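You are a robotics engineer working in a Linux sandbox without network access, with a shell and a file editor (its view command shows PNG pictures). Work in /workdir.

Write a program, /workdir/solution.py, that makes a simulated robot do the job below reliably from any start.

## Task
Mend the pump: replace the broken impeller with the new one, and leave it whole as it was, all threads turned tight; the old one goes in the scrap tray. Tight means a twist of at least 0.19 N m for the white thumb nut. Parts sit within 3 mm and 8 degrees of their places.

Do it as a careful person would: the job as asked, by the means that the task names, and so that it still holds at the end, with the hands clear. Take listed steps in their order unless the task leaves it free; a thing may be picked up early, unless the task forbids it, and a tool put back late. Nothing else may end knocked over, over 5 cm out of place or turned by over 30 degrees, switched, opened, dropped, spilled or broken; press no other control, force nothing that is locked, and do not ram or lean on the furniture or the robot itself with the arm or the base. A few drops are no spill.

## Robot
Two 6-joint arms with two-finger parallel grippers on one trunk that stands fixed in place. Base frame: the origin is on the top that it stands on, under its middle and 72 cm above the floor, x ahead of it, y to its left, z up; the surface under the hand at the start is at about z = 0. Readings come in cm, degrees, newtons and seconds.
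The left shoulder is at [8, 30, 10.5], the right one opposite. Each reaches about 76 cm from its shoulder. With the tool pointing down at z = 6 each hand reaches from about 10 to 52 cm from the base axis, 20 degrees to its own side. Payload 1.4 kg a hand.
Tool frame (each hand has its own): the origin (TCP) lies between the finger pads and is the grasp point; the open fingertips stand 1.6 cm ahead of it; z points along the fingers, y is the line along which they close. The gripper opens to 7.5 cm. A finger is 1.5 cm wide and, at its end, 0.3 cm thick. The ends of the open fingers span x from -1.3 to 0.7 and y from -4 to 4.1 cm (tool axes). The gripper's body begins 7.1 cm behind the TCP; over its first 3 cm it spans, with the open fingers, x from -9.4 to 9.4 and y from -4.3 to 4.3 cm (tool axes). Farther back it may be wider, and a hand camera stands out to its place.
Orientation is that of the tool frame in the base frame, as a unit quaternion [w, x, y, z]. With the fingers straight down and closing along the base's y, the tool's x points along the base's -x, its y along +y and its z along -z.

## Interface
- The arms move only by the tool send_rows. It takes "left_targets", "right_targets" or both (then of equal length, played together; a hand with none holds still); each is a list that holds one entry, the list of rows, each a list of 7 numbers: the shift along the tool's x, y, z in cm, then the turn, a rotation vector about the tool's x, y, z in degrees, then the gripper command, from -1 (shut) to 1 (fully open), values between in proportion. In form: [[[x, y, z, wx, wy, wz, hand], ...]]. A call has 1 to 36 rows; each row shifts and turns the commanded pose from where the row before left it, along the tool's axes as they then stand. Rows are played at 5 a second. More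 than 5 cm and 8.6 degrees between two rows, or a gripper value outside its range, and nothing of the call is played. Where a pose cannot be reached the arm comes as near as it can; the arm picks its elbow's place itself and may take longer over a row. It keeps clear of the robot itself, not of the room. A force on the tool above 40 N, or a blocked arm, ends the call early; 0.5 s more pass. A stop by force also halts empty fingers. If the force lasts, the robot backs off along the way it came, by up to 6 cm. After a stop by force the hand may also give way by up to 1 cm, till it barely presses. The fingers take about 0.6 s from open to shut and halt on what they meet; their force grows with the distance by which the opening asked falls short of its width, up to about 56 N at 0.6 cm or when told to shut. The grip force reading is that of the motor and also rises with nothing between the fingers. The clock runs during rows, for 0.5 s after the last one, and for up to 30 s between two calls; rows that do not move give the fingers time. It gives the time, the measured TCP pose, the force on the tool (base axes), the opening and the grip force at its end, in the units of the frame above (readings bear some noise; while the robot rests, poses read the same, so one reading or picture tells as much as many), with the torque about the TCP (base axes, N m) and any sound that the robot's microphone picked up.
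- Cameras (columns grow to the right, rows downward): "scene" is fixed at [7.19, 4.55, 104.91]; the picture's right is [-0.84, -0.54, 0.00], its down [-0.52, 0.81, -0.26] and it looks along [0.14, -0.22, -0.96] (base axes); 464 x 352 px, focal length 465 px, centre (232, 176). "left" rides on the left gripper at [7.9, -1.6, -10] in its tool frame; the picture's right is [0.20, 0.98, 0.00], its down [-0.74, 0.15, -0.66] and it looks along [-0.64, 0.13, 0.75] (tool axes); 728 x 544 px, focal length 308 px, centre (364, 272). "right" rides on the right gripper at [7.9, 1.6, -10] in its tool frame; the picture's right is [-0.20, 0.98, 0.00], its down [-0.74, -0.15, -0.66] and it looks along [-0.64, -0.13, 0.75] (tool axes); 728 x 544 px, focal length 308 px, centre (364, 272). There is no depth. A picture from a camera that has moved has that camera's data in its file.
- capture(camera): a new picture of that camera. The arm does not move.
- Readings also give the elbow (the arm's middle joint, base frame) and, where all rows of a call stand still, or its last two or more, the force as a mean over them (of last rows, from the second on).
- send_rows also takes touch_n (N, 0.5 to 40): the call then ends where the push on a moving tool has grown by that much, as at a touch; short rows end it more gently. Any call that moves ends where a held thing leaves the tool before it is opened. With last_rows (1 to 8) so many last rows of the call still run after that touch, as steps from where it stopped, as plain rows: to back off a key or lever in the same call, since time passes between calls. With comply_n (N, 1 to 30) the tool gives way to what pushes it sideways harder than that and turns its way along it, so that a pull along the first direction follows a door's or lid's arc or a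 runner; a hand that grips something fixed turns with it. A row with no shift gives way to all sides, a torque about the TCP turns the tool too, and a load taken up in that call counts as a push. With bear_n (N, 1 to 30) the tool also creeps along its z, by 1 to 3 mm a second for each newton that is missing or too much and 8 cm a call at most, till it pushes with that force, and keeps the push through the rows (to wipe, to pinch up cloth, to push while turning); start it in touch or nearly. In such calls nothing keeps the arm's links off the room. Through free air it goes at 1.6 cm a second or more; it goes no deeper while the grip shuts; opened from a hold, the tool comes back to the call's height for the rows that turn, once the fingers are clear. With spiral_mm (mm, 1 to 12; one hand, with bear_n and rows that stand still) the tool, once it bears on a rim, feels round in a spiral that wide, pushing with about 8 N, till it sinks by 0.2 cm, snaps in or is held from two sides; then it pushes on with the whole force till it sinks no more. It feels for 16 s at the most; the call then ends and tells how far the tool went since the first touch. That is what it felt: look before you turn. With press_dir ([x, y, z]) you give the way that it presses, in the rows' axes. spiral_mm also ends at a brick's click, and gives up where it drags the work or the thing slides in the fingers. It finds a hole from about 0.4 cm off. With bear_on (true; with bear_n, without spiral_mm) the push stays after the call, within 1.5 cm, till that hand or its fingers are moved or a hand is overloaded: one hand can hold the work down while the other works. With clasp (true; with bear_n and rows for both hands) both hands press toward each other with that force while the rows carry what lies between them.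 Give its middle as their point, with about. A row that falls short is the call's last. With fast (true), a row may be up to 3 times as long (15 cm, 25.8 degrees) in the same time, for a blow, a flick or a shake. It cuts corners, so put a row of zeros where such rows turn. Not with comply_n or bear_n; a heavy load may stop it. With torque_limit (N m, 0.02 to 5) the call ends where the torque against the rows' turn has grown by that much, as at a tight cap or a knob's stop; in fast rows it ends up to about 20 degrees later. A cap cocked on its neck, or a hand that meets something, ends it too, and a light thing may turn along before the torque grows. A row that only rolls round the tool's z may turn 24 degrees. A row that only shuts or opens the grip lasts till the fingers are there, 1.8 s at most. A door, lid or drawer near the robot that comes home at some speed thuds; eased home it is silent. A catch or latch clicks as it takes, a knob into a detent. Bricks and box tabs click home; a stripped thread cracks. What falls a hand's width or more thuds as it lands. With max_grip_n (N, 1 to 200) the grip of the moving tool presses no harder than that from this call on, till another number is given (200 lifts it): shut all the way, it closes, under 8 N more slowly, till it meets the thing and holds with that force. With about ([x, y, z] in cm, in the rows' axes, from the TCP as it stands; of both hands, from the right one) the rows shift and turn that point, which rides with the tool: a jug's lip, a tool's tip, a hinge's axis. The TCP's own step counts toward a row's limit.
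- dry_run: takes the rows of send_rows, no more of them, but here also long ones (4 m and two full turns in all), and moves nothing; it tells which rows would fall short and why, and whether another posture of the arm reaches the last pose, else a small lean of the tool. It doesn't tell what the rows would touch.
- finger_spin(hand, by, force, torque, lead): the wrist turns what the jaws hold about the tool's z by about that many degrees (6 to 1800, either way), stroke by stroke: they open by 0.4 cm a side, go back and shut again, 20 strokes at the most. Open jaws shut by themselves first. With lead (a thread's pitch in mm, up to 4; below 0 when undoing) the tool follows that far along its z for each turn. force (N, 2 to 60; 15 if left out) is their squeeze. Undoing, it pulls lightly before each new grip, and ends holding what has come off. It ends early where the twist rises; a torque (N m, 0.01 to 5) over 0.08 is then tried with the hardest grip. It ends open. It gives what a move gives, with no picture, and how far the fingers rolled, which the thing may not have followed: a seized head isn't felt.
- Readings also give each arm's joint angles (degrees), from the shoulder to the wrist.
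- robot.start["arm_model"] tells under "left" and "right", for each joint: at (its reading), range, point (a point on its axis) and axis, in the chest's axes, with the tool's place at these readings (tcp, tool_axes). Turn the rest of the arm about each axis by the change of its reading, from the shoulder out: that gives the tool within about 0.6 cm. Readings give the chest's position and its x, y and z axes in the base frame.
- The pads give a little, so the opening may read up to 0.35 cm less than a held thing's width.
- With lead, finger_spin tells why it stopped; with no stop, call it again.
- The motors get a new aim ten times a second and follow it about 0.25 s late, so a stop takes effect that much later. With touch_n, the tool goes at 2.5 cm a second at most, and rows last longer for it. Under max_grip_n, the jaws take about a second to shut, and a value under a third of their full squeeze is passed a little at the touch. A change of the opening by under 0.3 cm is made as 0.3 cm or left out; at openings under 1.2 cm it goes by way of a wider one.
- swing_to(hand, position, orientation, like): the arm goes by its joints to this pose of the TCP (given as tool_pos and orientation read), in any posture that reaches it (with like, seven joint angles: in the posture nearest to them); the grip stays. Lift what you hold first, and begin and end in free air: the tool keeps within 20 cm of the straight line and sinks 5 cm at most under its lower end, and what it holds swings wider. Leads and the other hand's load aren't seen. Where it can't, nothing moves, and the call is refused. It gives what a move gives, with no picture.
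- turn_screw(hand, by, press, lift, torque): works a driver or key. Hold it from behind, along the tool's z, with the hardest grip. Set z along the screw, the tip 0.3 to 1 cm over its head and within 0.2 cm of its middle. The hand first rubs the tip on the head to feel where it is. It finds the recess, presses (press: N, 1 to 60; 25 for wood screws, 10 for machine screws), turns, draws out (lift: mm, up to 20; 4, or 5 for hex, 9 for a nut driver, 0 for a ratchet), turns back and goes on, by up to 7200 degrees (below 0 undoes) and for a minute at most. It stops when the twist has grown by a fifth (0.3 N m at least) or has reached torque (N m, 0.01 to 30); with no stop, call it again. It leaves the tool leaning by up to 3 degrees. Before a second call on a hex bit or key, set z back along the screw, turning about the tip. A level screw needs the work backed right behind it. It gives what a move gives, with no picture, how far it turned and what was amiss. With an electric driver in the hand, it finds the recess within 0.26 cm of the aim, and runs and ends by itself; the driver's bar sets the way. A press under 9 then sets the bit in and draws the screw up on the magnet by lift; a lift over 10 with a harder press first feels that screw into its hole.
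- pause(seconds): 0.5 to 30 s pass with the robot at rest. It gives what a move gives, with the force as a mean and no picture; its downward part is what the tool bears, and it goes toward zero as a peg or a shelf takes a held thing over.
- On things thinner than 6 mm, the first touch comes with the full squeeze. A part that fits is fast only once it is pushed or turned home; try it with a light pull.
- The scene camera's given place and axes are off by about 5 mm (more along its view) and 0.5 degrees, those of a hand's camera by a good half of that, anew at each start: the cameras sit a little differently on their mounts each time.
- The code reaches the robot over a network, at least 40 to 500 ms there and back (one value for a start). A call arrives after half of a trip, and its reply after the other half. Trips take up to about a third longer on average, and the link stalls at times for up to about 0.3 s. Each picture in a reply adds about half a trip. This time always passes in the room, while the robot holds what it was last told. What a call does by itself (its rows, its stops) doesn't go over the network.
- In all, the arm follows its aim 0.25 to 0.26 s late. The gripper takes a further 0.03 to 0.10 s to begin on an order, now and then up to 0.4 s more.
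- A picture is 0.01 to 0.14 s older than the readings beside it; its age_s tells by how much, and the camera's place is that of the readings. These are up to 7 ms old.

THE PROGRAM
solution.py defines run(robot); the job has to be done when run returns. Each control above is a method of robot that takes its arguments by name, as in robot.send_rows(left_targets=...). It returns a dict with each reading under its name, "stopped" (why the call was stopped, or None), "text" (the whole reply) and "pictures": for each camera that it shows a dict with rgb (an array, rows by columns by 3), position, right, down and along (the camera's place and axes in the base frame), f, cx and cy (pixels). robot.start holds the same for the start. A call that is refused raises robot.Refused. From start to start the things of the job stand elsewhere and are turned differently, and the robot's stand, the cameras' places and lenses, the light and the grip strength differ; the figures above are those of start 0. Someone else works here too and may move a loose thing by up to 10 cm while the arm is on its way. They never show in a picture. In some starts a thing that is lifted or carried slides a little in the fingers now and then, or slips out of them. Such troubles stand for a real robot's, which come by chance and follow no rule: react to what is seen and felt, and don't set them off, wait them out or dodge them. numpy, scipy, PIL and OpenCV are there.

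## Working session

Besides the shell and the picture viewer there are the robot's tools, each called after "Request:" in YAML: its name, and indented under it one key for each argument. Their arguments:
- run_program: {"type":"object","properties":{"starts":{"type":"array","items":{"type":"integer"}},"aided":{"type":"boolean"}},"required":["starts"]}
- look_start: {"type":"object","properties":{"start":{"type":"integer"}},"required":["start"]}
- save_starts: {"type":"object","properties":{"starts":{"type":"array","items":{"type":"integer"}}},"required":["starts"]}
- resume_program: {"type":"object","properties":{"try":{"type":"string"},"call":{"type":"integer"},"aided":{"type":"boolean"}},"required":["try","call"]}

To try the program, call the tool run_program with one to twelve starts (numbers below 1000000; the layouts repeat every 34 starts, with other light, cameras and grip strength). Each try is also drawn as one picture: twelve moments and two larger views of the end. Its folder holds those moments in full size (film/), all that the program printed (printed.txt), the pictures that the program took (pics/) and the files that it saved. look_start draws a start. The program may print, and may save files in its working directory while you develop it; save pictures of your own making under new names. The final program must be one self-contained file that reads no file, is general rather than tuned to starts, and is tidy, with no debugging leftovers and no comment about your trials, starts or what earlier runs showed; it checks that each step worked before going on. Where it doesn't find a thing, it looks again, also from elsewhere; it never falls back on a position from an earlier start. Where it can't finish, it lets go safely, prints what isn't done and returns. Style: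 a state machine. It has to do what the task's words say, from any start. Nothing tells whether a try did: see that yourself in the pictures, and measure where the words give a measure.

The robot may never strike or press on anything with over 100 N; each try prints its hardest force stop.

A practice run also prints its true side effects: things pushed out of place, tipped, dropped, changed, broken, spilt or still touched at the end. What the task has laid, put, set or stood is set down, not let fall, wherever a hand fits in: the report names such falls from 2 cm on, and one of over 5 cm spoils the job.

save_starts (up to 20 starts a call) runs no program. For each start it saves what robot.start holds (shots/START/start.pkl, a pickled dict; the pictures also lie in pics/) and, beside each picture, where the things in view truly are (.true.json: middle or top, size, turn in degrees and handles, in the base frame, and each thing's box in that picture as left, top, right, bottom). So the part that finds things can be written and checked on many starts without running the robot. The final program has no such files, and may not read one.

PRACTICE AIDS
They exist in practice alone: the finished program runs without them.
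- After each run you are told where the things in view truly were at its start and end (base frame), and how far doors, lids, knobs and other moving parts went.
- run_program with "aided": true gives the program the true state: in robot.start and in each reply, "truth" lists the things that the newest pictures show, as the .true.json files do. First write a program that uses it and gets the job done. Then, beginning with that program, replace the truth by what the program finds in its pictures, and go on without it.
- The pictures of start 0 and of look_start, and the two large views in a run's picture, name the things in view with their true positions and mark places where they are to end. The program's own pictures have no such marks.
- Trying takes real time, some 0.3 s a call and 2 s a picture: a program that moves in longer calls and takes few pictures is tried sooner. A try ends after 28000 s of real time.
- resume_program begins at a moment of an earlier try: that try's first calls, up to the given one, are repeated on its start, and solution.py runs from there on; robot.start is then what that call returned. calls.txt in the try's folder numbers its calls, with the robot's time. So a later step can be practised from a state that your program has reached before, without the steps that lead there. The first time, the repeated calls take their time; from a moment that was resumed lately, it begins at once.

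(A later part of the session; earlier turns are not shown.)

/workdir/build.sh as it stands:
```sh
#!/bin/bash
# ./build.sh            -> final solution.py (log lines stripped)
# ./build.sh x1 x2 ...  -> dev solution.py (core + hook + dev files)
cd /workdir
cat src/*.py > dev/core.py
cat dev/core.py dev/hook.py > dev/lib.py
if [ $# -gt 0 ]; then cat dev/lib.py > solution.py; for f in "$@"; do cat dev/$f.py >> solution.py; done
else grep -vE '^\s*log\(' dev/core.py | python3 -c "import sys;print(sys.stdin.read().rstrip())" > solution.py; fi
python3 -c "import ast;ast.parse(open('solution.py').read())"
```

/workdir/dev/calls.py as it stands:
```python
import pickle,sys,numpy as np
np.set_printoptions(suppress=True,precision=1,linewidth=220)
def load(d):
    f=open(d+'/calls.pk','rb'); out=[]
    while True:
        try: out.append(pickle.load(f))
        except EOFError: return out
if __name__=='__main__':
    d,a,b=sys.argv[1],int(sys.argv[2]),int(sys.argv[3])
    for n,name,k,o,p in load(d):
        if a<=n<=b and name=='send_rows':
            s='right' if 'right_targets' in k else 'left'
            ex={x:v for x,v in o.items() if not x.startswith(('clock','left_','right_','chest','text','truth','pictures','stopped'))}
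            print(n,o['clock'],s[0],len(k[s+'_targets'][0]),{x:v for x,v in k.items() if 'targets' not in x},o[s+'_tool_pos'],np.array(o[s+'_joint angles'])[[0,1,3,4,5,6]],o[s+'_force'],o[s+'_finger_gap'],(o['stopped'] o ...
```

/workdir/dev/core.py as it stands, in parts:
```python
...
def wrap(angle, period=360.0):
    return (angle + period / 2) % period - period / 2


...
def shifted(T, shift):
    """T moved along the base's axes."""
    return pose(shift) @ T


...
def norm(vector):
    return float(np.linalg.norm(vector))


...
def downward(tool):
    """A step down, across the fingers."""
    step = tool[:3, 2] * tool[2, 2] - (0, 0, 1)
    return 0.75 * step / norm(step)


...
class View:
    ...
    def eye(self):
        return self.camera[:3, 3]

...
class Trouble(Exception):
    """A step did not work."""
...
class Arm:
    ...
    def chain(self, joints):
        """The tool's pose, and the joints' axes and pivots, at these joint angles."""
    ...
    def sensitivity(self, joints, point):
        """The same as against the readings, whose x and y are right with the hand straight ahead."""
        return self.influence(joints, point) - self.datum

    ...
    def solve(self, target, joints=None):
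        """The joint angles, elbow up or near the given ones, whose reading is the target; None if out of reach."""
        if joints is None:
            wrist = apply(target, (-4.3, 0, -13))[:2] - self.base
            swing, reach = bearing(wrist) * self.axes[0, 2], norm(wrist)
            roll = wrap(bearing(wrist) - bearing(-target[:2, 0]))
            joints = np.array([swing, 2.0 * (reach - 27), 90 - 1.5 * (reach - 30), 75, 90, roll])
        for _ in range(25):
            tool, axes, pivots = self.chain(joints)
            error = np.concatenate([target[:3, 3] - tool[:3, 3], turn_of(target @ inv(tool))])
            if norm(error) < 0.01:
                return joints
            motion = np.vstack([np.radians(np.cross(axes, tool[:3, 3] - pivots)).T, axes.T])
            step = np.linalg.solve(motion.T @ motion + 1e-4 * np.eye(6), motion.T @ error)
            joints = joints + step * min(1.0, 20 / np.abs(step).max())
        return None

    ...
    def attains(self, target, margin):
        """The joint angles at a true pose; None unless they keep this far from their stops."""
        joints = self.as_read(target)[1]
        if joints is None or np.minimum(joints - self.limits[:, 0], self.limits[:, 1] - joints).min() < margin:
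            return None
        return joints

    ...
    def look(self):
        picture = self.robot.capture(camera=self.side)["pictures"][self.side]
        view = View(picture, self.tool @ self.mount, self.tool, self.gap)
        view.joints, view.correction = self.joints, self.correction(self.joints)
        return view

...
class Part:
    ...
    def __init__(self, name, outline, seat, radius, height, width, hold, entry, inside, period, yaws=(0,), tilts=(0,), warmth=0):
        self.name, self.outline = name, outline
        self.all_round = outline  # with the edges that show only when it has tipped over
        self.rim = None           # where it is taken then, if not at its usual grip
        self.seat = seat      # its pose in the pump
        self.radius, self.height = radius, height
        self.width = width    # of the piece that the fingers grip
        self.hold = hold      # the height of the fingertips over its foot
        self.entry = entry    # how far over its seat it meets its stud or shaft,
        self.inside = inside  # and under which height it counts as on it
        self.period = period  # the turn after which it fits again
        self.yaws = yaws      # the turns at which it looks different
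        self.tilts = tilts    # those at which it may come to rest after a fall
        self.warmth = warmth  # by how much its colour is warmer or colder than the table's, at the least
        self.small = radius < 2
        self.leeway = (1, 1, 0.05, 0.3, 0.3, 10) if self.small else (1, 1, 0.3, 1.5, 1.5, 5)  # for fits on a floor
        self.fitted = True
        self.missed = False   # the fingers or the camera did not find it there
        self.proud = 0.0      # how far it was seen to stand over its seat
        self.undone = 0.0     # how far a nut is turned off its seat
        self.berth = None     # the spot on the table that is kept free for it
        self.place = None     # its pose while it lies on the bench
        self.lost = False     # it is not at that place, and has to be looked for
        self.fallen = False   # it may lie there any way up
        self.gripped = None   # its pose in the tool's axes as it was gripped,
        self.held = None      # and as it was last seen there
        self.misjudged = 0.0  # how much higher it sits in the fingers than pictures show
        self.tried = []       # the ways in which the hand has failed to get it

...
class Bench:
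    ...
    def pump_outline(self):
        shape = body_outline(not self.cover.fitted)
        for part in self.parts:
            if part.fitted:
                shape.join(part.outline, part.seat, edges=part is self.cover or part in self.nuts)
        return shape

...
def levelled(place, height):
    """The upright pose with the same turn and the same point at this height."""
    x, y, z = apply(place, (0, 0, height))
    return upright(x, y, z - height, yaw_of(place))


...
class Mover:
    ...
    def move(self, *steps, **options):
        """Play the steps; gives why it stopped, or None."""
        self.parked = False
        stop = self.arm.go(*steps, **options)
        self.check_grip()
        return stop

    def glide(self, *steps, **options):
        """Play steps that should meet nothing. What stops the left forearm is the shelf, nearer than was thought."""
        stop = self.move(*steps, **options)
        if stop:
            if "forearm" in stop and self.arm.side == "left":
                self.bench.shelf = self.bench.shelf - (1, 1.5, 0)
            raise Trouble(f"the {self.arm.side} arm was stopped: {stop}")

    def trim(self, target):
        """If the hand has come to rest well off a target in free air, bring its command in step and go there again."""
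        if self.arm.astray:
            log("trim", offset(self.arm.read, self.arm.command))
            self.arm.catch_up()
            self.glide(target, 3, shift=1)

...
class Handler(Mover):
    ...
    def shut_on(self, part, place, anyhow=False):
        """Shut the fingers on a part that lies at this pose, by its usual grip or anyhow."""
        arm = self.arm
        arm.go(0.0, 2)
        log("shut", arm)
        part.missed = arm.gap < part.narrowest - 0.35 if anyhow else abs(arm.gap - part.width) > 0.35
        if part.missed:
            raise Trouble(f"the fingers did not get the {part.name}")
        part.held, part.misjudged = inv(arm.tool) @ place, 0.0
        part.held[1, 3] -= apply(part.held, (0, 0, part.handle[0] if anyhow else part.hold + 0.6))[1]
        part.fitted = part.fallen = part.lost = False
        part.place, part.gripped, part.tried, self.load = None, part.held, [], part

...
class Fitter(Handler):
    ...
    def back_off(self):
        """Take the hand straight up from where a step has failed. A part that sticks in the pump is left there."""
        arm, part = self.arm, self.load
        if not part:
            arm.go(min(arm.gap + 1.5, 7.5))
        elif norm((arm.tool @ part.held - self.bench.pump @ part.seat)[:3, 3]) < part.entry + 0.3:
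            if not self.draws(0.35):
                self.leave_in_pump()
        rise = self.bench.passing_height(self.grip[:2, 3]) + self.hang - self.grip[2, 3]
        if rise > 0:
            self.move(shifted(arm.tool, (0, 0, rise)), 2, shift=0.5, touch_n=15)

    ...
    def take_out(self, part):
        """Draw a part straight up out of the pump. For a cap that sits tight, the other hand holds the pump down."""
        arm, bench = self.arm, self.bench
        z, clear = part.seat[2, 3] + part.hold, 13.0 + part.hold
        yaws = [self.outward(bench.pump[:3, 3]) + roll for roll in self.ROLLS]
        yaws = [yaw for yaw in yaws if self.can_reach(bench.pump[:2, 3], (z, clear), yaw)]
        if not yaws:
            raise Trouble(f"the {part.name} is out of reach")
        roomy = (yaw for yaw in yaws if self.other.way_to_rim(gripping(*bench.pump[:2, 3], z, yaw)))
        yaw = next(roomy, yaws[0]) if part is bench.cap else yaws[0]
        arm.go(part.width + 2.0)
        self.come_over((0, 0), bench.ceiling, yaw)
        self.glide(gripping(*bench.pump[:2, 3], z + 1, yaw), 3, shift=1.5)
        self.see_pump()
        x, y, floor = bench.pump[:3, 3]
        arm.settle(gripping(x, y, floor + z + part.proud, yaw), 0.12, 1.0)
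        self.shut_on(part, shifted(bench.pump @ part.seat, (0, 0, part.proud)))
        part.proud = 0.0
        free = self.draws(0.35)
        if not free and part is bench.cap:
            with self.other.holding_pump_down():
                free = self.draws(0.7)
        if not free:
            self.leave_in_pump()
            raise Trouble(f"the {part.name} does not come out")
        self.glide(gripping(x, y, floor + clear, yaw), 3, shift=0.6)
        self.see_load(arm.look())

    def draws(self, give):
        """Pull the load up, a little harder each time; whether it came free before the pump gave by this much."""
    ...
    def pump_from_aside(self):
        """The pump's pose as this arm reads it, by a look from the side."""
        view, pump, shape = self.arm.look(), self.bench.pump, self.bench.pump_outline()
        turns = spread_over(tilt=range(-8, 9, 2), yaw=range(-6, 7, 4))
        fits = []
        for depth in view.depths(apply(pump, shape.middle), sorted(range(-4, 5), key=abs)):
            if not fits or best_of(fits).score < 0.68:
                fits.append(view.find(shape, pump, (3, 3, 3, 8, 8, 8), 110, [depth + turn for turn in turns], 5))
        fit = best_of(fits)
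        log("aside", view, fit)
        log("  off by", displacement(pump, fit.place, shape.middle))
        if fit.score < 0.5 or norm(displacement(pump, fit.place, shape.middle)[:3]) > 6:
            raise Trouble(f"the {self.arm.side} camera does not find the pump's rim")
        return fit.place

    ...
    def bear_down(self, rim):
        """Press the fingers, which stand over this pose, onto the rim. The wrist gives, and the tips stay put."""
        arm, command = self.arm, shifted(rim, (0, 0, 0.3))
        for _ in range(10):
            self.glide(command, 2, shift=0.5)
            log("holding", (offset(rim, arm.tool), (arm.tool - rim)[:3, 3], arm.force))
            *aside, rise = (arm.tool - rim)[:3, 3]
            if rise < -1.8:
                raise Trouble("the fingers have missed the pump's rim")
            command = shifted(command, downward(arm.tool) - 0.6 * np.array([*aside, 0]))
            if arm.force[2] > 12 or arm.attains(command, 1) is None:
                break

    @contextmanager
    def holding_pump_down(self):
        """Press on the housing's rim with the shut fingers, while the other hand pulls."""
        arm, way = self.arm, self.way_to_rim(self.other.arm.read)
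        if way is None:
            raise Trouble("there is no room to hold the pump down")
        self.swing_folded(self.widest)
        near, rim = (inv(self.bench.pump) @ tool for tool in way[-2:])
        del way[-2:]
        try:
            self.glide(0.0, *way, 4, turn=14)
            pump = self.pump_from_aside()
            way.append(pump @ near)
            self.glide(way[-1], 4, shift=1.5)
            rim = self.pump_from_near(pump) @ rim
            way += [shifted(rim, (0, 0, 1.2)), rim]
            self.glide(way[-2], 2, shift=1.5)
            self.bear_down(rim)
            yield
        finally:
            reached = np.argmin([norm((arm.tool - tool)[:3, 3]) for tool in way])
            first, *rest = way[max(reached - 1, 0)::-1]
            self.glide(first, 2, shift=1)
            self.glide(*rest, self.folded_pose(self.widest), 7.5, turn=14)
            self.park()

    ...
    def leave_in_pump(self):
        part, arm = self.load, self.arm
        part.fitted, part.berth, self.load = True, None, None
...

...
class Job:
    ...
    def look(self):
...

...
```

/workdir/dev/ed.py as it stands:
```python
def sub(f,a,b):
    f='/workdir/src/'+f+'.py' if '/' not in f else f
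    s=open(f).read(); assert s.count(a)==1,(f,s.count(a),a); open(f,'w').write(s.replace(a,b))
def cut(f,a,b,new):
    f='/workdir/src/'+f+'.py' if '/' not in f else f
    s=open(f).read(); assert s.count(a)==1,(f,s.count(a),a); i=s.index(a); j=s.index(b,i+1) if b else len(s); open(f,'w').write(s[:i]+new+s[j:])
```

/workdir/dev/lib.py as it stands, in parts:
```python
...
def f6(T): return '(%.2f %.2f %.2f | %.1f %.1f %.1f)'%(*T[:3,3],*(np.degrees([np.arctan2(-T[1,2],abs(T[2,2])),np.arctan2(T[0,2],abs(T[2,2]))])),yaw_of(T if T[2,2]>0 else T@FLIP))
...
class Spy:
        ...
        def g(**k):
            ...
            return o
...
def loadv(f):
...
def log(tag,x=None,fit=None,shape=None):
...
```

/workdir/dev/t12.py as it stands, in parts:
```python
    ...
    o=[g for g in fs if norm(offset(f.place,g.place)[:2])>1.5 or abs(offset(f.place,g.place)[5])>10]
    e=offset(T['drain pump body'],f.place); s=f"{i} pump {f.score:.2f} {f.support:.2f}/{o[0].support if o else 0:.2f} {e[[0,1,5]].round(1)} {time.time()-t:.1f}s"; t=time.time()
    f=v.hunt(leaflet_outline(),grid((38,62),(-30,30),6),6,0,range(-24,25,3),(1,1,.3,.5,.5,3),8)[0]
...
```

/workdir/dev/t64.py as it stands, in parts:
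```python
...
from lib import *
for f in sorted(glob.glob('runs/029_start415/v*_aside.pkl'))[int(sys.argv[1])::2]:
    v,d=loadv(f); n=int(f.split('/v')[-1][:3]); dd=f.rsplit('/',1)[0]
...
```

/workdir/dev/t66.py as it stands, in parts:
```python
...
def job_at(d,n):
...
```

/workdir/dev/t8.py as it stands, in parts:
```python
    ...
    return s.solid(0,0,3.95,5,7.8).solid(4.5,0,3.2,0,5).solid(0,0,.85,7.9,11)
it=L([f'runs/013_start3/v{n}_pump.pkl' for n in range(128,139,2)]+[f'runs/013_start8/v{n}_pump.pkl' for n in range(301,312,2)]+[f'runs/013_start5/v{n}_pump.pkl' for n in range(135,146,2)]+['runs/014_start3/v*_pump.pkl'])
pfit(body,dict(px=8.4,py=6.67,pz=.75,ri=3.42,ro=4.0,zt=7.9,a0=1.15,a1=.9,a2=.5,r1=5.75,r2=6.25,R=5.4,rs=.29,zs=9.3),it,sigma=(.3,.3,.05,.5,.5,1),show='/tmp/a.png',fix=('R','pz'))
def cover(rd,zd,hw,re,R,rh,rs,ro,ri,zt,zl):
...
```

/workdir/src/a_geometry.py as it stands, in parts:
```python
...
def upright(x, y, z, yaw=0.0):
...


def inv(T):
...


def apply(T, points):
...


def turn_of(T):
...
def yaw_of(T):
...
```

```bash
cd /workdir && python3 dev/calls.py runs/037_start1020 146 153 | cut -c1-330; echo; python3 dev/calls.py runs/037_start1020 178 196 | cut -c1-330; ls runs/037_start1020 | grep -E "v1[89]|v21|v14|v15" ; grep -n -A12 "TRACE\|Traceback" runs/037_start1020/printed.txt | head -30
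```

```text
146 451.1 r 5 {} [20.65, -16.58, 11.82] [ 40.  -18.1 120.5  65.3  86.4  -2.6] [-0.9, 1.7, 3.4] 1.54  {"right joints allow a turn about the tool's z of": [130.0, -120.0]}
147 454.8 l 10 {} [23.63, 12.58, 12.7] [ 44.5 -49.2 148.7  24.   89.8   0.1] [-1.2, 0.9, -2.1] 7.5  {"left joints allow a turn about the tool's z of": [120.0, -130.0]}
148 459.1 l 15 {'fast': True} [17.81, -4.47, 12.96] [ 58.8 -17.3 158.9 -33.8  77.8  85.6] [0.4, 0.7, 2.5] 0.0  {"left joints allow a turn about the tool's z of": [210.0, -30.0]}
150 467.3 l 8 {} [16.74, -10.13, 13.53] [ 68.3  -3.2 153.4 -47.5  88.3  92.9] [-0.6, 2.7, 0.8] 0.0  {"left joints allow a turn about the tool's z of": [210.0, -20.0]}
152 469.8 l 5 {} [17.52, -13.0, 12.48] [ 68.6   5.9 148.  -51.3  88.   93.8] [-0.5, 3.0, 2.0] 0.0  {"left joints allow a turn about the tool's z of": [210.0, -20.0]}
153 471.3 l 4 {} [17.6, -13.16, 11.78] [ 68.6   8.1 148.3 -53.9  88.   93.8] [0.5, -0.2, 2.8] 0.0  {"left joints allow a turn about the tool's z of": [210.0, -20.0]}

178 515.9 r 5 {} [19.1, -17.22, 11.84] [ 42.  -22.2 123.1  66.3  87.4  -0.6] [0.5, 0.8, 4.9] 1.54  {"right joints allow a turn about the tool's z of": [130.0, -130.0]}
179 519.5 l 10 {} [23.64, 12.54, 12.68] [ 44.8 -48.9 148.5  24.1  90.2   0.3] [-0.3, -0.1, -1.0] 7.5  {"left joints allow a turn about the tool's z of": [120.0, -130.0]}
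180 524.1 l 17 {'fast': True} [16.8, -5.05, 15.96] [ 84.9 -22.5 153.9 -23.6 101.7 -86.2] [-0.1, 1.9, 1.0] 0.0  {"left joints allow a turn about the tool's z of": [30.0, -210.0]}
182 533.2 l 10 {} [14.39, -11.66, 12.89] [ 91.3   2.3 148.2 -47.5 108.2 -81.1] [0.1, 3.3, 1.6] 0.0  {"left joints allow a turn about the tool's z of": [30.0, -200.0]}
184 535.4 l 4 {} [15.36, -14.01, 11.48] [ 89.4  10.2 144.1 -51.7 106.5 -80.6] [-1.5, 3.0, 1.4] 0.0  {"left joints allow a turn about the tool's z of": [30.0, -200.0]}
185 537.0 l 4 {} [15.38, -14.16, 10.74] [ 89.4  12.3 144.5 -54.5 106.5 -80.6] [-0.7, 0.2, 2.3] 0.0  {"left joints allow a turn about the tool's z of": [30.0, -200.0]}
186 538.5 l 4 {} [15.2, -14.25, 10.65] [ 89.6  13.8 145.  -58.  106.6 -80.5] [-0.5, 1.5, 5.0] 0.0  {"left joints allow a turn about the tool's z of": [30.0, -200.0]}
187 540.1 l 4 {} [15.13, -14.21, 10.56] [ 89.7  15.1 145.8 -61.8 106.7 -80.5] [0.1, -0.3, 4.1] 0.0  {"left joints allow a turn about the tool's z of": [30.0, -200.0]}
188 541.7 l 4 {} [15.2, -14.24, 10.45] [ 89.8  16.8 146.2 -65.6 107.  -80.5] [-1.9, 3.6, 7.6] 0.0  {"left joints allow a turn about the tool's z of": [30.0, -200.0]}
189 543.2 l 4 {} [15.14, -14.2, 10.42] [ 90.   18.5 146.8 -69.2 107.5 -81.1] [-1.3, 3.9, 8.3] 0.0  {"left joints allow a turn about the tool's z of": [30.0, -200.0]}
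190 544.8 l 4 {} [15.25, -14.09, 10.34] [ 90.1  20.2 147.1 -73.  108.1 -81.6] [-3.5, 7.3, 10.1] 0.0  {"left joints allow a turn about the tool's z of": [10.0, -200.0]}
191 546.3 l 4 {} [15.27, -14.12, 10.31] [ 90.2  22.1 147.3 -76.6 108.5 -81.9] [-2.6, 4.8, 11.2] 0.0  {"left joints allow a turn about the tool's z of": [0.0, -110.0]}
192 547.3 l 4 {} [15.27, -14.11, 10.3] [ 90.2  22.3 147.3 -76.9 108.5 -81.9] [-3.4, 5.3, 11.7] 0.0  {'left hand out of reach, approached as far as the arm can': "row 1 (row 1: the arm would meet the robot's body; short by 0.3 cm and 0.0 degrees)", "left joints allow a turn about the tool's z of": [0
193 548.8 l 4 {} [15.23, -14.87, 10.45] [ 89.6  12.8 142.  -50.7 106.7 -79.5] [-0.2, 2.3, 4.6] 0.0  {"left joints allow a turn about the tool's z of": [30.0, -200.0]}
194 553.5 l 17 {'fast': True} [23.77, 12.07, 12.31] [ 49.  -40.7 142.5  29.1  95.2  -2.1] [-0.1, -0.2, 1.3] 7.48  {"left joints allow a turn about the tool's z of": [120.0, -130.0]}
195 555.7 l 10 {} [29.62, 22.21, 12.92] [ 25.1 -42.5 142.6  30.   99.5  -3.1] [-0.5, 0.2, -2.5] 7.48 stopped in row 7 (left hand): the arm was blocked; the comma {"left joints allow a turn about the tool's z of": [120.0, -130.0], 'the left forearm leant on something, up to 40 N': '', 'hardest press of base, trunk or arm so far':
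196 557.7 r 6 {} [18.73, -17.56, 12.05] [ 42.1 -22.1 122.4  68.   87.4  -0.7] [-1.4, -2.9, -18.9] 1.54  {"right joints allow a turn about the tool's z of": [130.0, -130.0], 'hardest press of base, trunk or arm so far': '33 N', 'stops so far': 1}
v140_pump.pkl
v140_pump.png
v149_aside.pkl
v149_aside.png
v151_near.pkl
v151_near.png
v181_aside.pkl
v181_aside.png
v183_near.pkl
v183_near.png
v218_aside.pkl
v218_aside.png
```

```bash
cd /workdir && cat > dev/t85.py <<'E'
import sys,glob,pickle,numpy as np
sys.path.insert(0,'dev')
from t66 import *
E
sed -n 1,30p dev/t66.py; cat dev/hook.py | head -90
```

```text
import sys,glob,re,io,contextlib,pickle
from lib import *
import lib
lib.KEEP[0]=False
class U(pickle.Unpickler):
    def find_class(s,m,n):
        if m=='sol' and n=='_spy': return lambda:None
        return globals()[n] if m=='sol' else super().find_class(m,n)
def job_at(d,n):
    fs=sorted(f for f in glob.glob(d+'/state_*') if int(f.split('_')[2])<n)
    job,_=U(open(fs[-1],'rb')).load(); B=Bench()
    for p,q in zip(job.bench.parts,B.parts):
        for k,v in vars(q).items():
            if k in ('tilts','warmth','outline','leeway','all_round','rim') or not hasattr(p,k): setattr(p,k,v)
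    import types
    for w in job.workers: w.arm.robot=types.SimpleNamespace(start=pickle.load(open('shots/7/start.pkl','rb')))
    return job
if __name__=='__main__':
  for f,src,k,spot in [('runs/030_start428/v189_thumb_nut_3.pkl','runs/029_start428',2,(35.9,-31))]+[(f,'runs/029_start423',4,(33,-28)) for f in sorted(glob.glob('runs/029_start423/v2[45]*_search.pkl'))]:
    v,d=loadv(f); job=job_at(src,174 if k==2 else 243); p=job.bench.parts[k]
    o=io.StringIO()
    with contextlib.redirect_stdout(o): fit=job.main.make_out(v,p,[np.array([*spot,0])] if k==2 else [s for s in grid((10,50),(-50,10),4) if v.shows(s[None])[0]],6 if k==2 else 4,p.tilts)
    print(f[5:],fit and (round(fit.score,2),round(tilt_of(fit.place)),apply(fit.place,p.outline.middle)),re.findall(r'warmth (.*)',o.getvalue()))
import pickle as _pk
np.set_printoptions(suppress=True,precision=2,linewidth=220)
def f6(T): return '(%.2f %.2f %.2f | %.1f %.1f %.1f)'%(*T[:3,3],*(np.degrees([np.arctan2(-T[1,2],abs(T[2,2])),np.arctan2(T[0,2],abs(T[2,2]))])),yaw_of(T if T[2,2]>0 else T@FLIP))
_STD=('clock','left_','right_','chest','text','truth','pictures','stopped',"right joints","left joints")
def st(a,tag=''):
    r=a.reply; ex={k:v for k,v in r.items() if not k.startswith(_STD)}
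    print(f"{tag} t={r['clock']} #{_N[0]} tool={f6(a.tool)} F={a.force} Tq={a.torque} gap={a.gap} gf={r[a.side+'_finger_force']} J={a.joints[[3,5]]} stop={r['stopped']} {ex or ''}")
_N=[0]; _LOG=[]
class Spy:
    def __init__(s,r): s._r=r; s.start=r.start; s.Refused=r.Refused; s.truth=r.start.get('truth')
    def __getattr__(s,n):
        f=getattr(s._r,n)
        def g(**k):
            _N[0]+=1; o=f(**k)
            _pk.dump((_N[0],n,k,{a:b for a,b in o.items() if a not in('pictures','text')},{c:{a:b for a,b in p.items() if a!='rgb'} for c,p in o.get('pictures',{}).items()}),open('calls.pk','ab'))
            if o.get('truth'): s.truth=o['truth']
            return o
        return g
def tr(robot,*names):
    print('   truth:','; '.join(f"{t['name']} {t['centre']} y{t['yaw']} t{t.get('tilt')}" for t in robot.truth if 'centre' in t and any(n in t['name'] for n in names)))
def draw(v,items,sc=2):
    im=cv2.resize(v.rgb,None,fx=sc,fy=sc,interpolation=cv2.INTER_CUBIC)
    for o,T in items:
        _,u,n=v.trace(o,T)
        for p in u: cv2.circle(im,(int(round((p[0]+.5)*sc-.5)),int(round((p[1]+.5)*sc-.5))),1,(255,0,255),-1)
    return im
def keep(v,tag,**k):
    _pk.dump(dict(picture=dict(rgb=v.rgb,f=v.f,cx=v.centre[0]+.5,cy=v.centre[1]+.5),camera=v.camera,tool=v.tool,gap=v.gap,**k),open(f'v{_N[0]:03d}_{tag}.pkl','wb'))
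    cv2.imwrite(f'v{_N[0]:03d}_{tag}.png',v.rgb[...,::-1])
def loadv(f):
    d=_pk.load(open(f,'rb')); return View(d['picture'],d['camera'],d['tool'],d['gap']),d
def save(n,im): cv2.imwrite(n,im[...,::-1])
_SPY=[None]
def _spy(): return _SPY[0]
Spy.__reduce_ex__=lambda s,p:(_spy,())
def tshort(names=None,near=None):
    T=_SPY[0].truth or []
    return ' '.join(f"{t['name'].split()[-1] if 'impeller' not in t['name'] else t['name'][:3]}{t['centre']}y{t['yaw']:.0f}t{t.get('tilt')}".replace(', ',',') for t in T if 'centre' in t and 'leaflet' not in t['name'] and (near is None or norm(np.array(t['centre'][:2])-near[:2])<3.0))
KEEP=[True]
def log(tag,x=None,fit=None,shape=None):
    if isinstance(x,View):
        print(f"  #{_N[0]} see {tag} {fit.score:.2f} n={fit.count} {f6(fit.place)} | {tshort(near=fit.place[:3,3])}" if fit else f"  #{_N[0]} pic {tag}")
        if KEEP[0]: keep(x,tag.replace(' ','_'),P=fit.place if fit else None)
    elif isinstance(x,Arm):
        r=x.reply; G=x.tool@inv(LEANING); C=x.aim@inv(LEANING)
        ex={k:v for k,v in r.items() if not k.startswith(_STD)}
        print(f"  #{_N[0]} t={r['clock']} {tag} {f6(G)} lag={C[:3,3]-G[:3,3]} F={x.force} Tz={x.torque[2]} gap={x.gap} {(r['stopped'] or '')[:70]} {ex or ''} | {tshort(near=G[:3,3])}")
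    elif isinstance(x,Exception):
        if not isinstance(x,Trouble):
            import traceback; print('BUG',traceback.format_exc())
    elif type(x).__name__=='Job':
        print(f"== {x.state.__name__} #{_N[0]} t={x.main.arm.reply['clock']}"); checkpoint(x,x.state.__name__,False)
    else: print(f"  #{_N[0]} {tag}",'' if x is None else x)
def checkpoint(obj,tag,say=True):
    import sys,types
    m=sys.modules['sol']=types.ModuleType('sol')
    for n,o in list(globals().items()):
        if isinstance(o,(type,types.FunctionType)) and o.__module__ in('<run_path>','sol'): o.__module__='sol'; setattr(m,n,o)
    _pk.dump((obj,_N[0]),open(f'state_{_N[0]:03d}_{tag}.pk','wb'))
def restore(robot,blob):
    import base64,zlib,io
    class U(_pk.Unpickler):
        def find_class(s,m,n): return globals()[{'Worker':'Fitter'}.get(n,n)] if m=='sol' else super().find_class(m,n)
    obj,_N[0]=U(io.BytesIO(zlib.decompress(base64.b64decode(blob)))).load(); return obj
def upgrade(job):
    for w in job.workers: w.arm.robot.start['pictures'].setdefault(w.arm.side,next(iter(w.arm.robot.start['pictures'].values()),None))
    for w in job.workers:
        a=w.arm
        if not hasattr(a,'datum'):
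            ahead=pointing_down(*(a.base+(34,0)),11.4,0); a.datum=a.influence(a.solve(ahead),ahead[:3,3])*np.c_[[1,1,0,0,0,0]]
        if 'folded' not in vars(w): w.folded=w.parked
        if not hasattr(a,'checked'):
            a.checked=a.mount is not None; a.mount=a.given_mount if a.mount is None else a.mount
            w.waiting=a.body(a.solve(w.folded_pose(w.rest_azimuth)))
    return job
```

```bash
cd /workdir && cat > dev/t85.py <<'E'
from t66 import *
job=job_at('runs/037_start1020',140); a=job.helper.arm
print(a.side,a.limits.T,a.errors,len(a.sightings))
for j in ([68.6,8.1,148.3,-53.9,88,93.8],[90.2,22.1,147.3,-76.6,108.5,-81.9]):
    T=a.chain(np.array(j))[0]; print(f6(T),a.solve(T))
    for k in range(1,8):
        C=shifted(T,k*downward(T)); print(k,a.solve(C),a.solve(C,np.array(j)))
E=[]
for d in sorted(glob.glob('runs/03[47]_start*')):
    j=job_at(d,9999); e=j.main.arm.errors; E.append(e)
E=np.array(E); print(E.mean(0)); print(E.std(0))
E
sed -i 's/^E=\[\]/EE=[]/; s/E.append/EE.append/; s/^E=np.array(E).*/EE=np.array(EE); print(EE.mean(0)); print(EE.std(0))/' dev/t85.py; python3 dev/t85.py; grep -n "def downward" -A8 src/*.py
```

```text
left [[-148.  -88.    2.  -88.    2. -118.]
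 [ 173.  118.  175.   88.  178.  118.]] [0. 0. 0. 0. 0. 0. 0. 0. 0. 0. 0. 0.] 0
(17.58 -13.14 11.71 | 76.8 56.2 23.6) [  68.6    8.1  148.3  -53.9   88.  -266.2]
1 [  68.59    9.62  149.18  -56.3    87.99 -266.2 ] [ 68.59   9.62 149.18 -56.3   87.99  93.8 ]
2 [  68.58   11.24  150.01  -58.75   87.98 -266.21] [ 68.58  11.24 150.01 -58.75  87.98  93.79]
3 [  68.56   12.95  150.78  -61.23   87.96 -266.21] [ 68.56  12.95 150.78 -61.23  87.96  93.79]
4 [  68.55   14.75  151.49  -63.74   87.95 -266.21] [ 68.55  14.76 151.49 -63.75  87.95  93.79]
5 [  68.54   16.65  152.13  -66.29   87.94 -266.22] [ 68.54  16.66 152.14 -66.3   87.94  93.79]
6 [  68.53   18.64  152.71  -68.86   87.93 -266.22] [ 68.53  18.64 152.71 -68.86  87.93  93.78]
7 [  68.51   20.72  153.23  -71.44   87.92 -266.22] [ 68.51  20.72 153.23 -71.44  87.92  93.78]
(15.27 -14.10 10.31 | 87.2 81.6 -154.5) [ 90.2   22.09 147.3  -76.6  108.5  -81.9 ]
1 [ 90.22  24.11 147.49 -78.8  108.52 -81.9 ] [ 90.22  24.12 147.48 -78.8  108.52 -81.9 ]
2 [ 90.24  26.17 147.6  -80.97 108.54 -81.89] [ 90.24  26.19 147.59 -80.98 108.54 -81.9 ]
3 [ 90.26  28.29 147.64 -83.12 108.56 -81.9 ] [ 90.26  28.29 147.64 -83.12 108.56 -81.9 ]
4 [ 90.29  30.42 147.61 -85.23 108.59 -81.9 ] [ 90.29  30.42 147.61 -85.23 108.59 -81.9 ]
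5 [ 90.31  32.57 147.52 -87.3  108.61 -81.89] [ 90.31  32.57 147.53 -87.3  108.61 -81.89]
6 [ 90.33  34.75 147.37 -89.31 108.63 -81.89] [ 90.33  34.75 147.37 -89.31 108.63 -81.89]
7 [ 90.35  36.93 147.15 -91.27 108.65 -81.89] [ 90.35  36.93 147.15 -91.28 108.65 -81.89]
[ 0.   -0.61 -0.05  0.8   0.95 -0.35 -0.    0.48  0.67  0.27  0.   -0.  ]
[0.14 0.73 0.43 2.26 1.18 2.32 0.   0.39 0.54 0.35 0.01 0.  ]
src/a_geometry.py:113:def downward(tool):
src/a_geometry.py-114-    """A step down, across the fingers."""
src/a_geometry.py-115-    step = tool[:3, 2] * tool[2, 2] - (0, 0, 1)
src/a_geometry.py-116-    return 0.75 * step / norm(step)
src/a_geometry.py-117-
src/a_geometry.py-118-
```

```bash
cd /workdir && cat > dev/t85.py <<'E'
from t66 import *
arms=[job_at(d,9999).main.arm for d in sorted(glob.glob('runs/03[347]_start*'))]
def post(a,m,sd):
    rows=[np.diag(1/np.array(list(sd)+[3,3,6.]))]; values=[np.r_[m/sd,0,0,0]]
    for joints, seen, height, weights in a.sightings:
        first = a.sightings[0][1] if weights[0] else seen
        level = upright(*first[:2, 3], height, yaw_of(first))
        slope = np.hstack([a.sensitivity(joints, seen[:3, 3]), -np.eye(6)[:, [0, 1, 5]]])
        rows.append(slope * weights[:, None]); values.append(np.concatenate([(level - seen)[:3, 3], turn_of(level @ inv(seen))]) * weights)
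    A=np.vstack(rows); return np.linalg.lstsq(A,np.concatenate(values),rcond=None)[0][:12], np.diag(np.linalg.inv(A.T@A))[:12]
m=np.zeros(12); sd=np.array([1.5]*6+[.2,1,1.5,1.5,.7,.3])
for it in range(12):
    P=[post(a,m,sd) for a in arms]; M=np.array([p[0] for p in P]); V=np.array([p[1] for p in P])
    m[6:]=M.mean(0)[6:]
    if it%4==3: print(M.mean(0),'\n   ',np.sqrt(M.var(0)+V.mean(0)))
a=job_at('runs/037_start1020',140).helper.arm
for j in ([58.8,-17.3,158.9,-33.8,77.8,85.6],[84.9,-22.5,153.9,-23.6,101.7,-86.2],[0.2,24.8,72.9,81.8,89.5,.7],[0,-30,120,70,90,0]):
    j=np.array(j); T=a.chain(j)[0]; print(f6(T),a.sensitivity(j,apply(T,(0,0,8)))@m)
E
python3 dev/t85.py; sed -n 1,118p src/a_geometry.py
```

```text
[-0.   -0.8  -0.44  0.79  0.94 -0.23 -0.    0.6   1.21  0.74  0.01 -0.  ] 
    [1.42 1.   1.05 2.08 1.18 2.45 0.2  0.54 1.16 1.46 0.7  0.3 ]
[-0.   -0.8  -0.45  0.77  0.94 -0.23 -0.    0.6   1.22  1.13  0.02 -0.  ] 
    [1.42 1.   1.05 2.07 1.18 2.44 0.2  0.54 1.16 1.46 0.7  0.3 ]
[-0.   -0.8  -0.43  0.75  0.94 -0.23 -0.    0.6   1.2   1.38  0.03 -0.  ] 
    [1.42 1.   1.05 2.07 1.18 2.44 0.2  0.54 1.16 1.46 0.7  0.3 ]
(17.78 -4.50 12.97 | 71.7 45.3 17.9) [ 0.01  0.56 -1.71  1.97  1.19  0.  ]
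(16.84 -5.03 15.95 | 71.8 43.6 -162.5) [ 0.29  0.57 -1.86  2.4   0.21 -0.  ]
(39.98 29.69 13.07 | 0.5 0.5 0.5) [-0.18  0.   -0.74  0.01  1.59  0.  ]
(23.39 30.00 15.28 | 0.0 20.0 0.0) [-0.24 -0.   -0.71 -0.    1.54 -0.  ]
from contextlib import contextmanager, suppress
from functools import cached_property
from itertools import islice, product, takewhile
from typing import NamedTuple

import cv2
import numpy as np
from scipy.spatial.distance import cdist
from scipy.spatial.transform import Rotation


# ---------------------------------------------------------------- geometry
# Lengths are in cm, angles in degrees, poses are 4 x 4 matrices.

def pose(position=(0, 0, 0), turn=(0, 0, 0)):
    """The pose with this position and this rotation vector."""
    T = np.eye(4)
    T[:3, :3] = Rotation.from_rotvec(np.radians(turn)).as_matrix()
    T[:3, 3] = position
    return T


def upright(x, y, z, yaw=0.0):
    return pose((x, y, z), (0, 0, yaw))


def inv(T):
    out = np.eye(4)
    out[:3, :3] = T[:3, :3].T
    out[:3, 3] = -T[:3, :3].T @ T[:3, 3]
    return out


def apply(T, points):
    return np.asarray(points, float) @ T[:3, :3].T + T[:3, 3]


def turn_of(T):
    return np.degrees(Rotation.from_matrix(T[:3, :3]).as_rotvec())


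def yaw_of(T):
    return float(np.degrees(np.arctan2(T[1, 0] - T[0, 1], T[0, 0] + T[1, 1])))


def tilt_of(T):
    return float(np.degrees(np.arccos(np.clip(T[2, 2], -1, 1))))


def wrap(angle, period=360.0):
    return (angle + period / 2) % period - period / 2


def bearing(vector):
    return float(np.degrees(np.arctan2(vector[1], vector[0])))


def polar(radius, angle):
    return radius * np.array([np.cos(np.radians(angle)), np.sin(np.radians(angle))])


def shifted(T, shift):
    """T moved along the base's axes."""
    return pose(shift) @ T


def displaced(T, step, about):
    """T shifted by step[:3] and turned by step[3:], in the base's axes, about one of its own points."""
    point = apply(T, about)
    return pose(point + step[:3], step[3:]) @ pose(-point) @ T


def displacement(A, B, about):
    """The step by which A is displaced to B."""
    return np.concatenate([apply(B, about) - apply(A, about), turn_of(B @ inv(A))])


def offset(A, B):
    """Shift and turn that take A to B, in A's axes."""
    D = inv(A) @ B
    return np.concatenate([D[:3, 3], turn_of(D)])


def norm(vector):
    return float(np.linalg.norm(vector))


FLIP = pose(turn=(0, 180, 0))


def pointing_down(x, y, z, yaw):
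    """A tool pose with the fingers down; the hand's camera looks out along the bearing yaw."""
    return upright(x, y, z, yaw) @ FLIP


def leaning(lean):
    """The tool leaning out by this angle, with its pads round the z axis and its tips at z = 0."""
    c, s = polar(1, lean)
    return pose((-0.1 * c - 1.1 * s, 0, 1.6 * c + max(0.6 * s, -0.45 * s)), (0, -lean, 0)) @ FLIP


def gripping(x, y, z, yaw, lean=15):
    """A tool pose with the pads round the upright line (x, y) and the tips at height z.

    The usual lean keeps the fingers' slanted backs clear of the pump and eases the wrist.
    """
    return upright(x, y, z, yaw) @ leaning(lean)


LEANING = gripping(0, 0, 0, 0)


def downward(tool):
    """A step down, across the fingers."""
    step = tool[:3, 2] * tool[2, 2] - (0, 0, 1)
    return 0.75 * step / norm(step)
```

```bash
cd /workdir && cat > /tmp/e.py <<'E'
import sys; sys.path.insert(0,'dev')
from ed import *
sub('d_arm',"""            if norm(error) < 0.01:
                return joints
""","""            if norm(error) < 0.01:
                return wrap(joints)
""")
sub('f3_fitter','''        """The pump's pose as this arm reads it, by a look from the side."""
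        view, pump, shape = self.arm.look(), self.bench.pump, self.bench.pump_outline()
''','''        """The pump's pose as this arm reads it, by a look from the side. A sagging arm reads it too high."""
        view, pump, shape = self.arm.look(), shifted(self.bench.pump, (0, 0, 1.5)), self.bench.pump_outline()
''')
sub('f3_fitter',"(3, 3, 3, 8, 8, 8), 110,","(3, 3, 3, 8, 8, 8), 125,")
E
python3 /tmp/e.py && ./build.sh xa && cat > dev/t86.py <<'E'
from t66 import *
import time
for f in sorted(glob.glob('runs/03[2347]_start*/v*_aside.pkl')+glob.glob('runs/029_start415/v*_aside.pkl')):
    d=f.rsplit('/',1)[0]; n=int(f.rsplit('/',1)[1][1:4]); job=job_at(d,n); v,D=loadv(f)
    pumps=[g for g in sorted(glob.glob(d+'/v*_pump.pkl')) if int(g.rsplit('/',1)[1][1:4])<n]
    job.bench.pump=levelled(loadv(pumps[-1])[1]['P'],9); job.bench.cover.fitted=False; job.bench.cap.fitted=False
    h=job.helper; h.arm.look=lambda:v; o=io.StringIO(); t=time.time()
    with contextlib.redirect_stdout(o):
        try: h.pump_from_aside()
        except Trouble as e: print('TROUBLE')
    print(f[5:],f'{time.time()-t:.1f}s',re.sub(r'\s+',' ',o.getvalue())[:150])
E
sed -i 's/^from t66 import \*/from t66 import *\nlib.tshort=lambda **k:""/' dev/t86.py; timeout 550 python3 dev/t86.py
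```

```text
029_start415/v139_aside.pkl 1.9s  #0 see aside 0.71 n=239 (28.86 -16.17 3.26 | -3.4 -1.4 -124.9) | #0 off by [-1.41 -1.43 1.72 -3.44 -1.43 0.06] 
029_start415/v157_aside.pkl 1.7s  #0 see aside 0.73 n=239 (28.32 -16.44 3.27 | -3.5 -1.4 -125.6) | #0 off by [-1.52 -1.37 1.74 -3.46 -1.37 -0.54] 
029_start415/v185_aside.pkl 1.7s  #0 see aside 0.69 n=233 (27.93 -16.89 3.26 | -3.5 -1.3 -125.2) | #0 off by [-1.46 -1.29 1.73 -3.45 -1.3 -0.04] 
029_start415/v211_aside.pkl 1.6s  #0 see aside 0.69 n=234 (27.37 -17.42 3.37 | -3.6 -1.3 -123.8) | #0 off by [-1.72 -1.47 1.84 -3.56 -1.34 -0.39] 
029_start415/v229_aside.pkl 1.5s  #0 see aside 0.74 n=240 (27.00 -17.61 3.34 | -3.5 -1.4 -122.9) | #0 off by [-1.38 -1.16 1.8 -3.5 -1.41 0.61] 
029_start415/v259_aside.pkl 1.5s  #0 see aside 0.72 n=231 (26.26 -18.02 3.39 | -3.7 -1.3 -123.5) | #0 off by [-1.19 -1.06 1.86 -3.71 -1.29 -0.16] 
032_start415/v144_aside.pkl 1.4s  #0 see aside 0.76 n=241 (28.54 -16.14 3.28 | -3.4 -1.6 -124.3) | #0 off by [-1.69 -1.5 1.76 -3.41 -1.57 0.76] 
032_start471/v211_aside.pkl 4.5s  #0 see aside 0.70 n=240 (20.95 -5.67 -0.10 | -0.8 -0.6 -84.4) | #0 off by [-1.2 -0.68 -1.6 -0.76 -0.61 -0.42] 
033_start415/v142_aside.pkl 1.6s  #0 see aside 0.72 n=239 (28.93 -16.05 3.29 | -3.5 -1.5 -125.8) | #0 off by [-1.46 -1.3 1.8 -3.53 -1.48 -0.02] 
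033_start471/v172_aside.pkl 1.6s  #0 see aside 0.73 n=233 (21.07 -5.32 -0.16 | -0.6 -0.8 -83.6) | #0 off by [-1.01 -0.35 -1.7 -0.6 -0.83 0. ] 
034_start1032/v170_aside.pkl 1.4s  #0 see aside 0.88 n=227 (31.93 -14.86 0.43 | -0.2 -0.1 -110.2) | #0 off by [-0.54 -0.29 -1.16 -0.17 -0.09 1.65] 
034_start1039/v158_aside.pkl 1.5s  #0 see aside 0.79 n=234 (21.05 -18.54 2.24 | -3.5 -0.8 -22.0) | #0 off by [-1.69 -0.71 0.58 -3.55 -0.73 1.32] 
034_start1047/v167_aside.pkl 1.6s  #0 see aside 0.78 n=239 (25.19 -8.79 1.39 | -1.6 -0.1 -40.7) | #0 off by [-1.31 -0.85 -0.22 -1.64 -0.06 2.65] 
034_start1050/v148_aside.pkl 1.5s  #0 see aside 0.75 n=228 (29.89 18.65 0.55 | -0.0 0.2 -26.4) | #0 off by [-0.57 0.32 -0.98 -0. 0.22 2.51] 
037_start1020/v149_aside.pkl 3.2s  #0 see aside 0.85 n=206 (19.15 -17.97 4.15 | -6.0 1.8 -33.9) | #0 off by [-2.39 -1.33 2.47 -5.98 1.95 2.38] 
037_start1020/v181_aside.pkl 7.4s  #0 see aside 0.83 n=243 (16.12 -19.67 3.57 | -7.0 3.7 -29.6) | #0 off by [-3.56 -2.19 1.91 -6.91 3.83 2.14] 
037_start1020/v218_aside.pkl 12.4s  #0 see aside 0.54 n=221 (19.69 -13.06 5.87 | 11.9 5.6 -29.5) | #0 off by [ 1.24 2.58 4.1 11.83 5.65 -1.52] 
037_start1020/v242_aside.pkl 7.0s  #0 see aside 0.91 n=221 (14.53 -20.12 3.76 | -6.0 2.8 -30.7) | #0 off by [-3.5 -1.9 2.17 -6.05 2.76 -1.26] 
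037_start1020/v265_aside.pkl 7.2s  #0 see aside 0.88 n=224 (13.70 -20.00 3.80 | -6.0 3.0 -33.1) | #0 off by [-3.51 -1.74 2.19 -5.96 2.99 0.39] 
037_start1020/v289_aside.pkl 6.9s  #0 see aside 0.84 n=231 (13.27 -19.71 3.81 | -6.1 2.9 -33.5) | #0 off by [-3.52 -1.66 2.25 -6.03 2.93 0.79] 
037_start1020/v311_aside.pkl 7.1s  #0 see aside 0.88 n=231 (12.78 -19.32 3.81 | -6.0 2.9 -32.7) | #0 off by [-3.5 -1.66 2.21 -5.96 3.01 1.87] 
037_start1028/v156_aside.pkl 1.4s  #0 see aside 0.77 n=209 (22.91 20.63 1.56 | 2.3 1.6 -24.3) | #0 off by [-1.11 0.87 -0.01 2.36 1.54 1.25] 
037_start1033/v143_aside.pkl 1.5s  #0 see aside 0.80 n=256 (26.34 -12.33 1.13 | -2.5 -1.9 -80.1) | #0 off by [-1.12 -0.28 -0.44 -2.47 -1.85 0.8 ] 
037_start1052/v173_aside.pkl 12.5s  #0 see aside 0.63 n=197 (20.03 -10.71 0.24 | 0.9 -1.0 -146.1) | #0 off by [ 1.09 -1.08 -1.35 0.87 -1.03 1.3 ] 
```

```bash
cd /workdir && cat > /tmp/e.py <<'E'
import sys; sys.path.insert(0,'dev')
from ed import *
sub('f3_fitter',"[depth + turn for turn in turns], 5))","[depth + turn for turn in turns], 10))")
sub('f3_fitter',"if fit.score < 0.5 or norm(displacement","if fit.score < 0.58 or norm(displacement")
sub('f3_fitter','''        free = self.draws(0.35)
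        if not free and part is bench.cap:
            with self.other.holding_pump_down():
                free = self.draws(0.7)
        if not free:
            self.leave_in_pump()
            raise Trouble(f"the {part.name} does not come out")
''','''        part.stuck = (part.stuck and part is bench.cap) or not self.draws(0.35)
        if part.stuck and part is bench.cap:
            with self.other.holding_pump_down():
                part.stuck = not self.draws(0.7)
        if part.stuck:
            raise Trouble(f"the {part.name} does not come out")
''')
sub('f3_fitter',"""            if not self.draws(0.35):
                self.leave_in_pump()
""","""            if part.stuck or not self.draws(0.35):
                self.leave_in_pump()
""")
sub('e_bench',"""        self.proud = 0.0      # how""","""        self.stuck = False    # a pull on it lifts the whole pump
        self.proud = 0.0      # how""")
sub('f3_fitter','''            self.glide(command, 2, shift=0.5)
            log("holding"''','''            stop = self.move(command, 2, shift=0.5)
            log("holding"''')
sub('f3_fitter','''            if arm.force[2] > 12 or arm.attains(command, 1) is None:
                break
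''','''            if stop or arm.force[2] > 12 or arm.attains(command, 1) is None:
                break
        if arm.force[2] < 5:
            raise Trouble("the fingers do not bear on the pump's rim")
''')
sub('f3_fitter','''            self.glide(first, 2, shift=1)
            self.glide(*rest''','''            self.glide(first, 2, shift=1)
            self.trim(first)
            self.glide(*rest''')
sub('f2_handler',"part.fitted = part.fallen = part.lost = False","part.fitted = part.fallen = part.lost = False")
E
python3 /tmp/e.py && ./build.sh xa && sed -i "s/glob.glob('runs\/03\[2347\]_start\*\/v\*_aside.pkl')+glob.glob('runs\/029_start415\/v\*_aside.pkl')/glob.glob('runs\/037_start10[25][02]\/v*_aside.pkl')/" dev/t86.py && timeout 550 python3 dev/t86.py; grep -n "def find" -A42 src/b_vision.py | head -80
```

```text
037_start1020/v149_aside.pkl 3.3s  #0 see aside 0.86 n=207 (19.14 -17.97 4.14 | -6.0 1.9 -34.0) | #0 off by [-2.38 -1.33 2.46 -5.95 2.03 2.35] 
037_start1020/v181_aside.pkl 4.6s  #0 see aside 0.83 n=243 (16.12 -19.67 3.58 | -7.0 3.7 -29.6) | #0 off by [-3.56 -2.19 1.92 -6.91 3.83 2.15] 
037_start1020/v218_aside.pkl 9.9s  #0 see aside 0.90 n=223 (15.23 -20.14 3.77 | -6.1 2.7 -26.8) | #0 off by [-3.61 -2.01 2.16 -6.05 2.74 1.17] 
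037_start1020/v242_aside.pkl 7.6s  #0 see aside 0.81 n=221 (14.62 -19.69 3.86 | -5.7 2.9 -30.9) | #0 off by [-3.41 -1.51 2.26 -5.74 2.85 -1.49] 
037_start1020/v265_aside.pkl 8.1s  #0 see aside 0.88 n=224 (13.70 -19.99 3.80 | -6.0 3.0 -33.1) | #0 off by [-3.51 -1.74 2.19 -5.96 2.99 0.4 ] 
037_start1020/v289_aside.pkl 7.5s  #0 see aside 0.84 n=231 (13.27 -19.71 3.81 | -6.1 2.9 -33.5) | #0 off by [-3.52 -1.66 2.25 -6.03 2.93 0.79] 
037_start1020/v311_aside.pkl 7.2s  #0 see aside 0.89 n=230 (12.80 -19.28 3.82 | -6.0 2.9 -32.5) | #0 off by [-3.48 -1.63 2.22 -5.93 2.99 2. ] 
037_start1052/v173_aside.pkl 11.1s  #0 see aside 0.63 n=197 (20.03 -10.71 0.24 | 0.9 -1.0 -146.1) | #0 off by [ 1.09 -1.08 -1.35 0.87 -1.03 1.3 ] 
287:    def find(self, outline, prior, sigma, reach, variants=((0,) * 6,), tries=4):
288-        """The best fit of an outline within reach pixels of the prior and its variants."""
289-        guesses = [displaced(prior, np.array(v, float), outline.middle) for v in variants]
290-        starts = self.candidates(outline, guesses, reach, sigma[2] < sigma[0])[:tries]
291-        if 0 < reach < 20:
292-            starts.append(prior)
293-        fits = [self.refine(outline, start, prior, sigma) for start in starts]
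294-        return self.polish(outline, best_of(fits or [self.judge(outline, prior)]), prior, sigma)
295-
296-    def polish(self, outline, fit, prior, sigma):
297-        """Start afresh from poses close to a fit for as long as that finds a better one."""
298-        hop = np.minimum([0, 0, 0.3] + [7 / outline.size] * 3, sigma)
299-        hops = np.vstack([np.diag(hop)[2:], hop * [(0, 0, a, b, c, 0) for a in (-1, 0, 1) for b in (-1, 1) for c in (-1, 1)],
300-                          -np.diag(hop)[2:]])
301-        for _ in range(4):
302-            guesses = [displaced(fit.place, step, outline.middle) for step in hops]
303-            starts = self.candidates(outline, guesses, 5, sigma[2] < sigma[0])[:5]
304-            better = best_of([fit] + [self.refine(outline, start, prior, sigma, (2.5, 2, 1.5)) for start in starts])
305-            if better.support < fit.support + 0.005:
306-                break
307-            fit = better
308-        return fit
309-
310-    def locate(self, outline, prior, least, turns=(0,)):
311-        """Fit a level thing near its prior pose; the search widens while the fit scores under least."""
312-        fit = self.find(outline, prior, (1, 1, 0.3, 1.5, 1.5, 4), 14, spread_over(yaw=turns), 6)
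313-        for reach, heights, tilts in ((60, (-0.6, 0, 0.6), (-1.5, 1.5)),
314-                                      (130, np.linspace(-1.4, 1.4, 5), (-4.5, -1.5, 1.5, 4.5))):
315-            if fit.score < least:
316-                steps = spread_over(heights, tilts, turns if len(turns) > 1 else (-4, 0, 4))
317-                fit = best_of([fit, self.find(outline, prior, (3, 3, heights[-1], 5, 5, 5), reach, steps, 10)])
318-        return fit
319-
320-    def in_depth(self, outline, prior, reach):
321-        """Fit a small thing that may be nearer or farther than its prior pose."""
322-        depths = self.depths(apply(prior, outline.middle), np.linspace(-0.6, 0.6, 5))
323-        return self.find(outline, prior, (0.5, 0.5, 0.5, 0.3, 0.3, 10), reach, depths)
324-
325-    def hunt(self, outline, spots, spacing, attitudes, sigma, tries, alike=12, likely=lambda place: True):
326-        """Likely fits near any of the spots, in any of the attitudes, no more than alike in one place; the best first."""
327-        guesses = [shifted(attitude, spot) for spot in spots for attitude in attitudes]
328-        reach = min(0.6 * spacing * self.f / min((norm(self.eye - spot) for spot in spots), default=1), 60)
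329-        starts, middles = [], np.zeros((0, 3))
```

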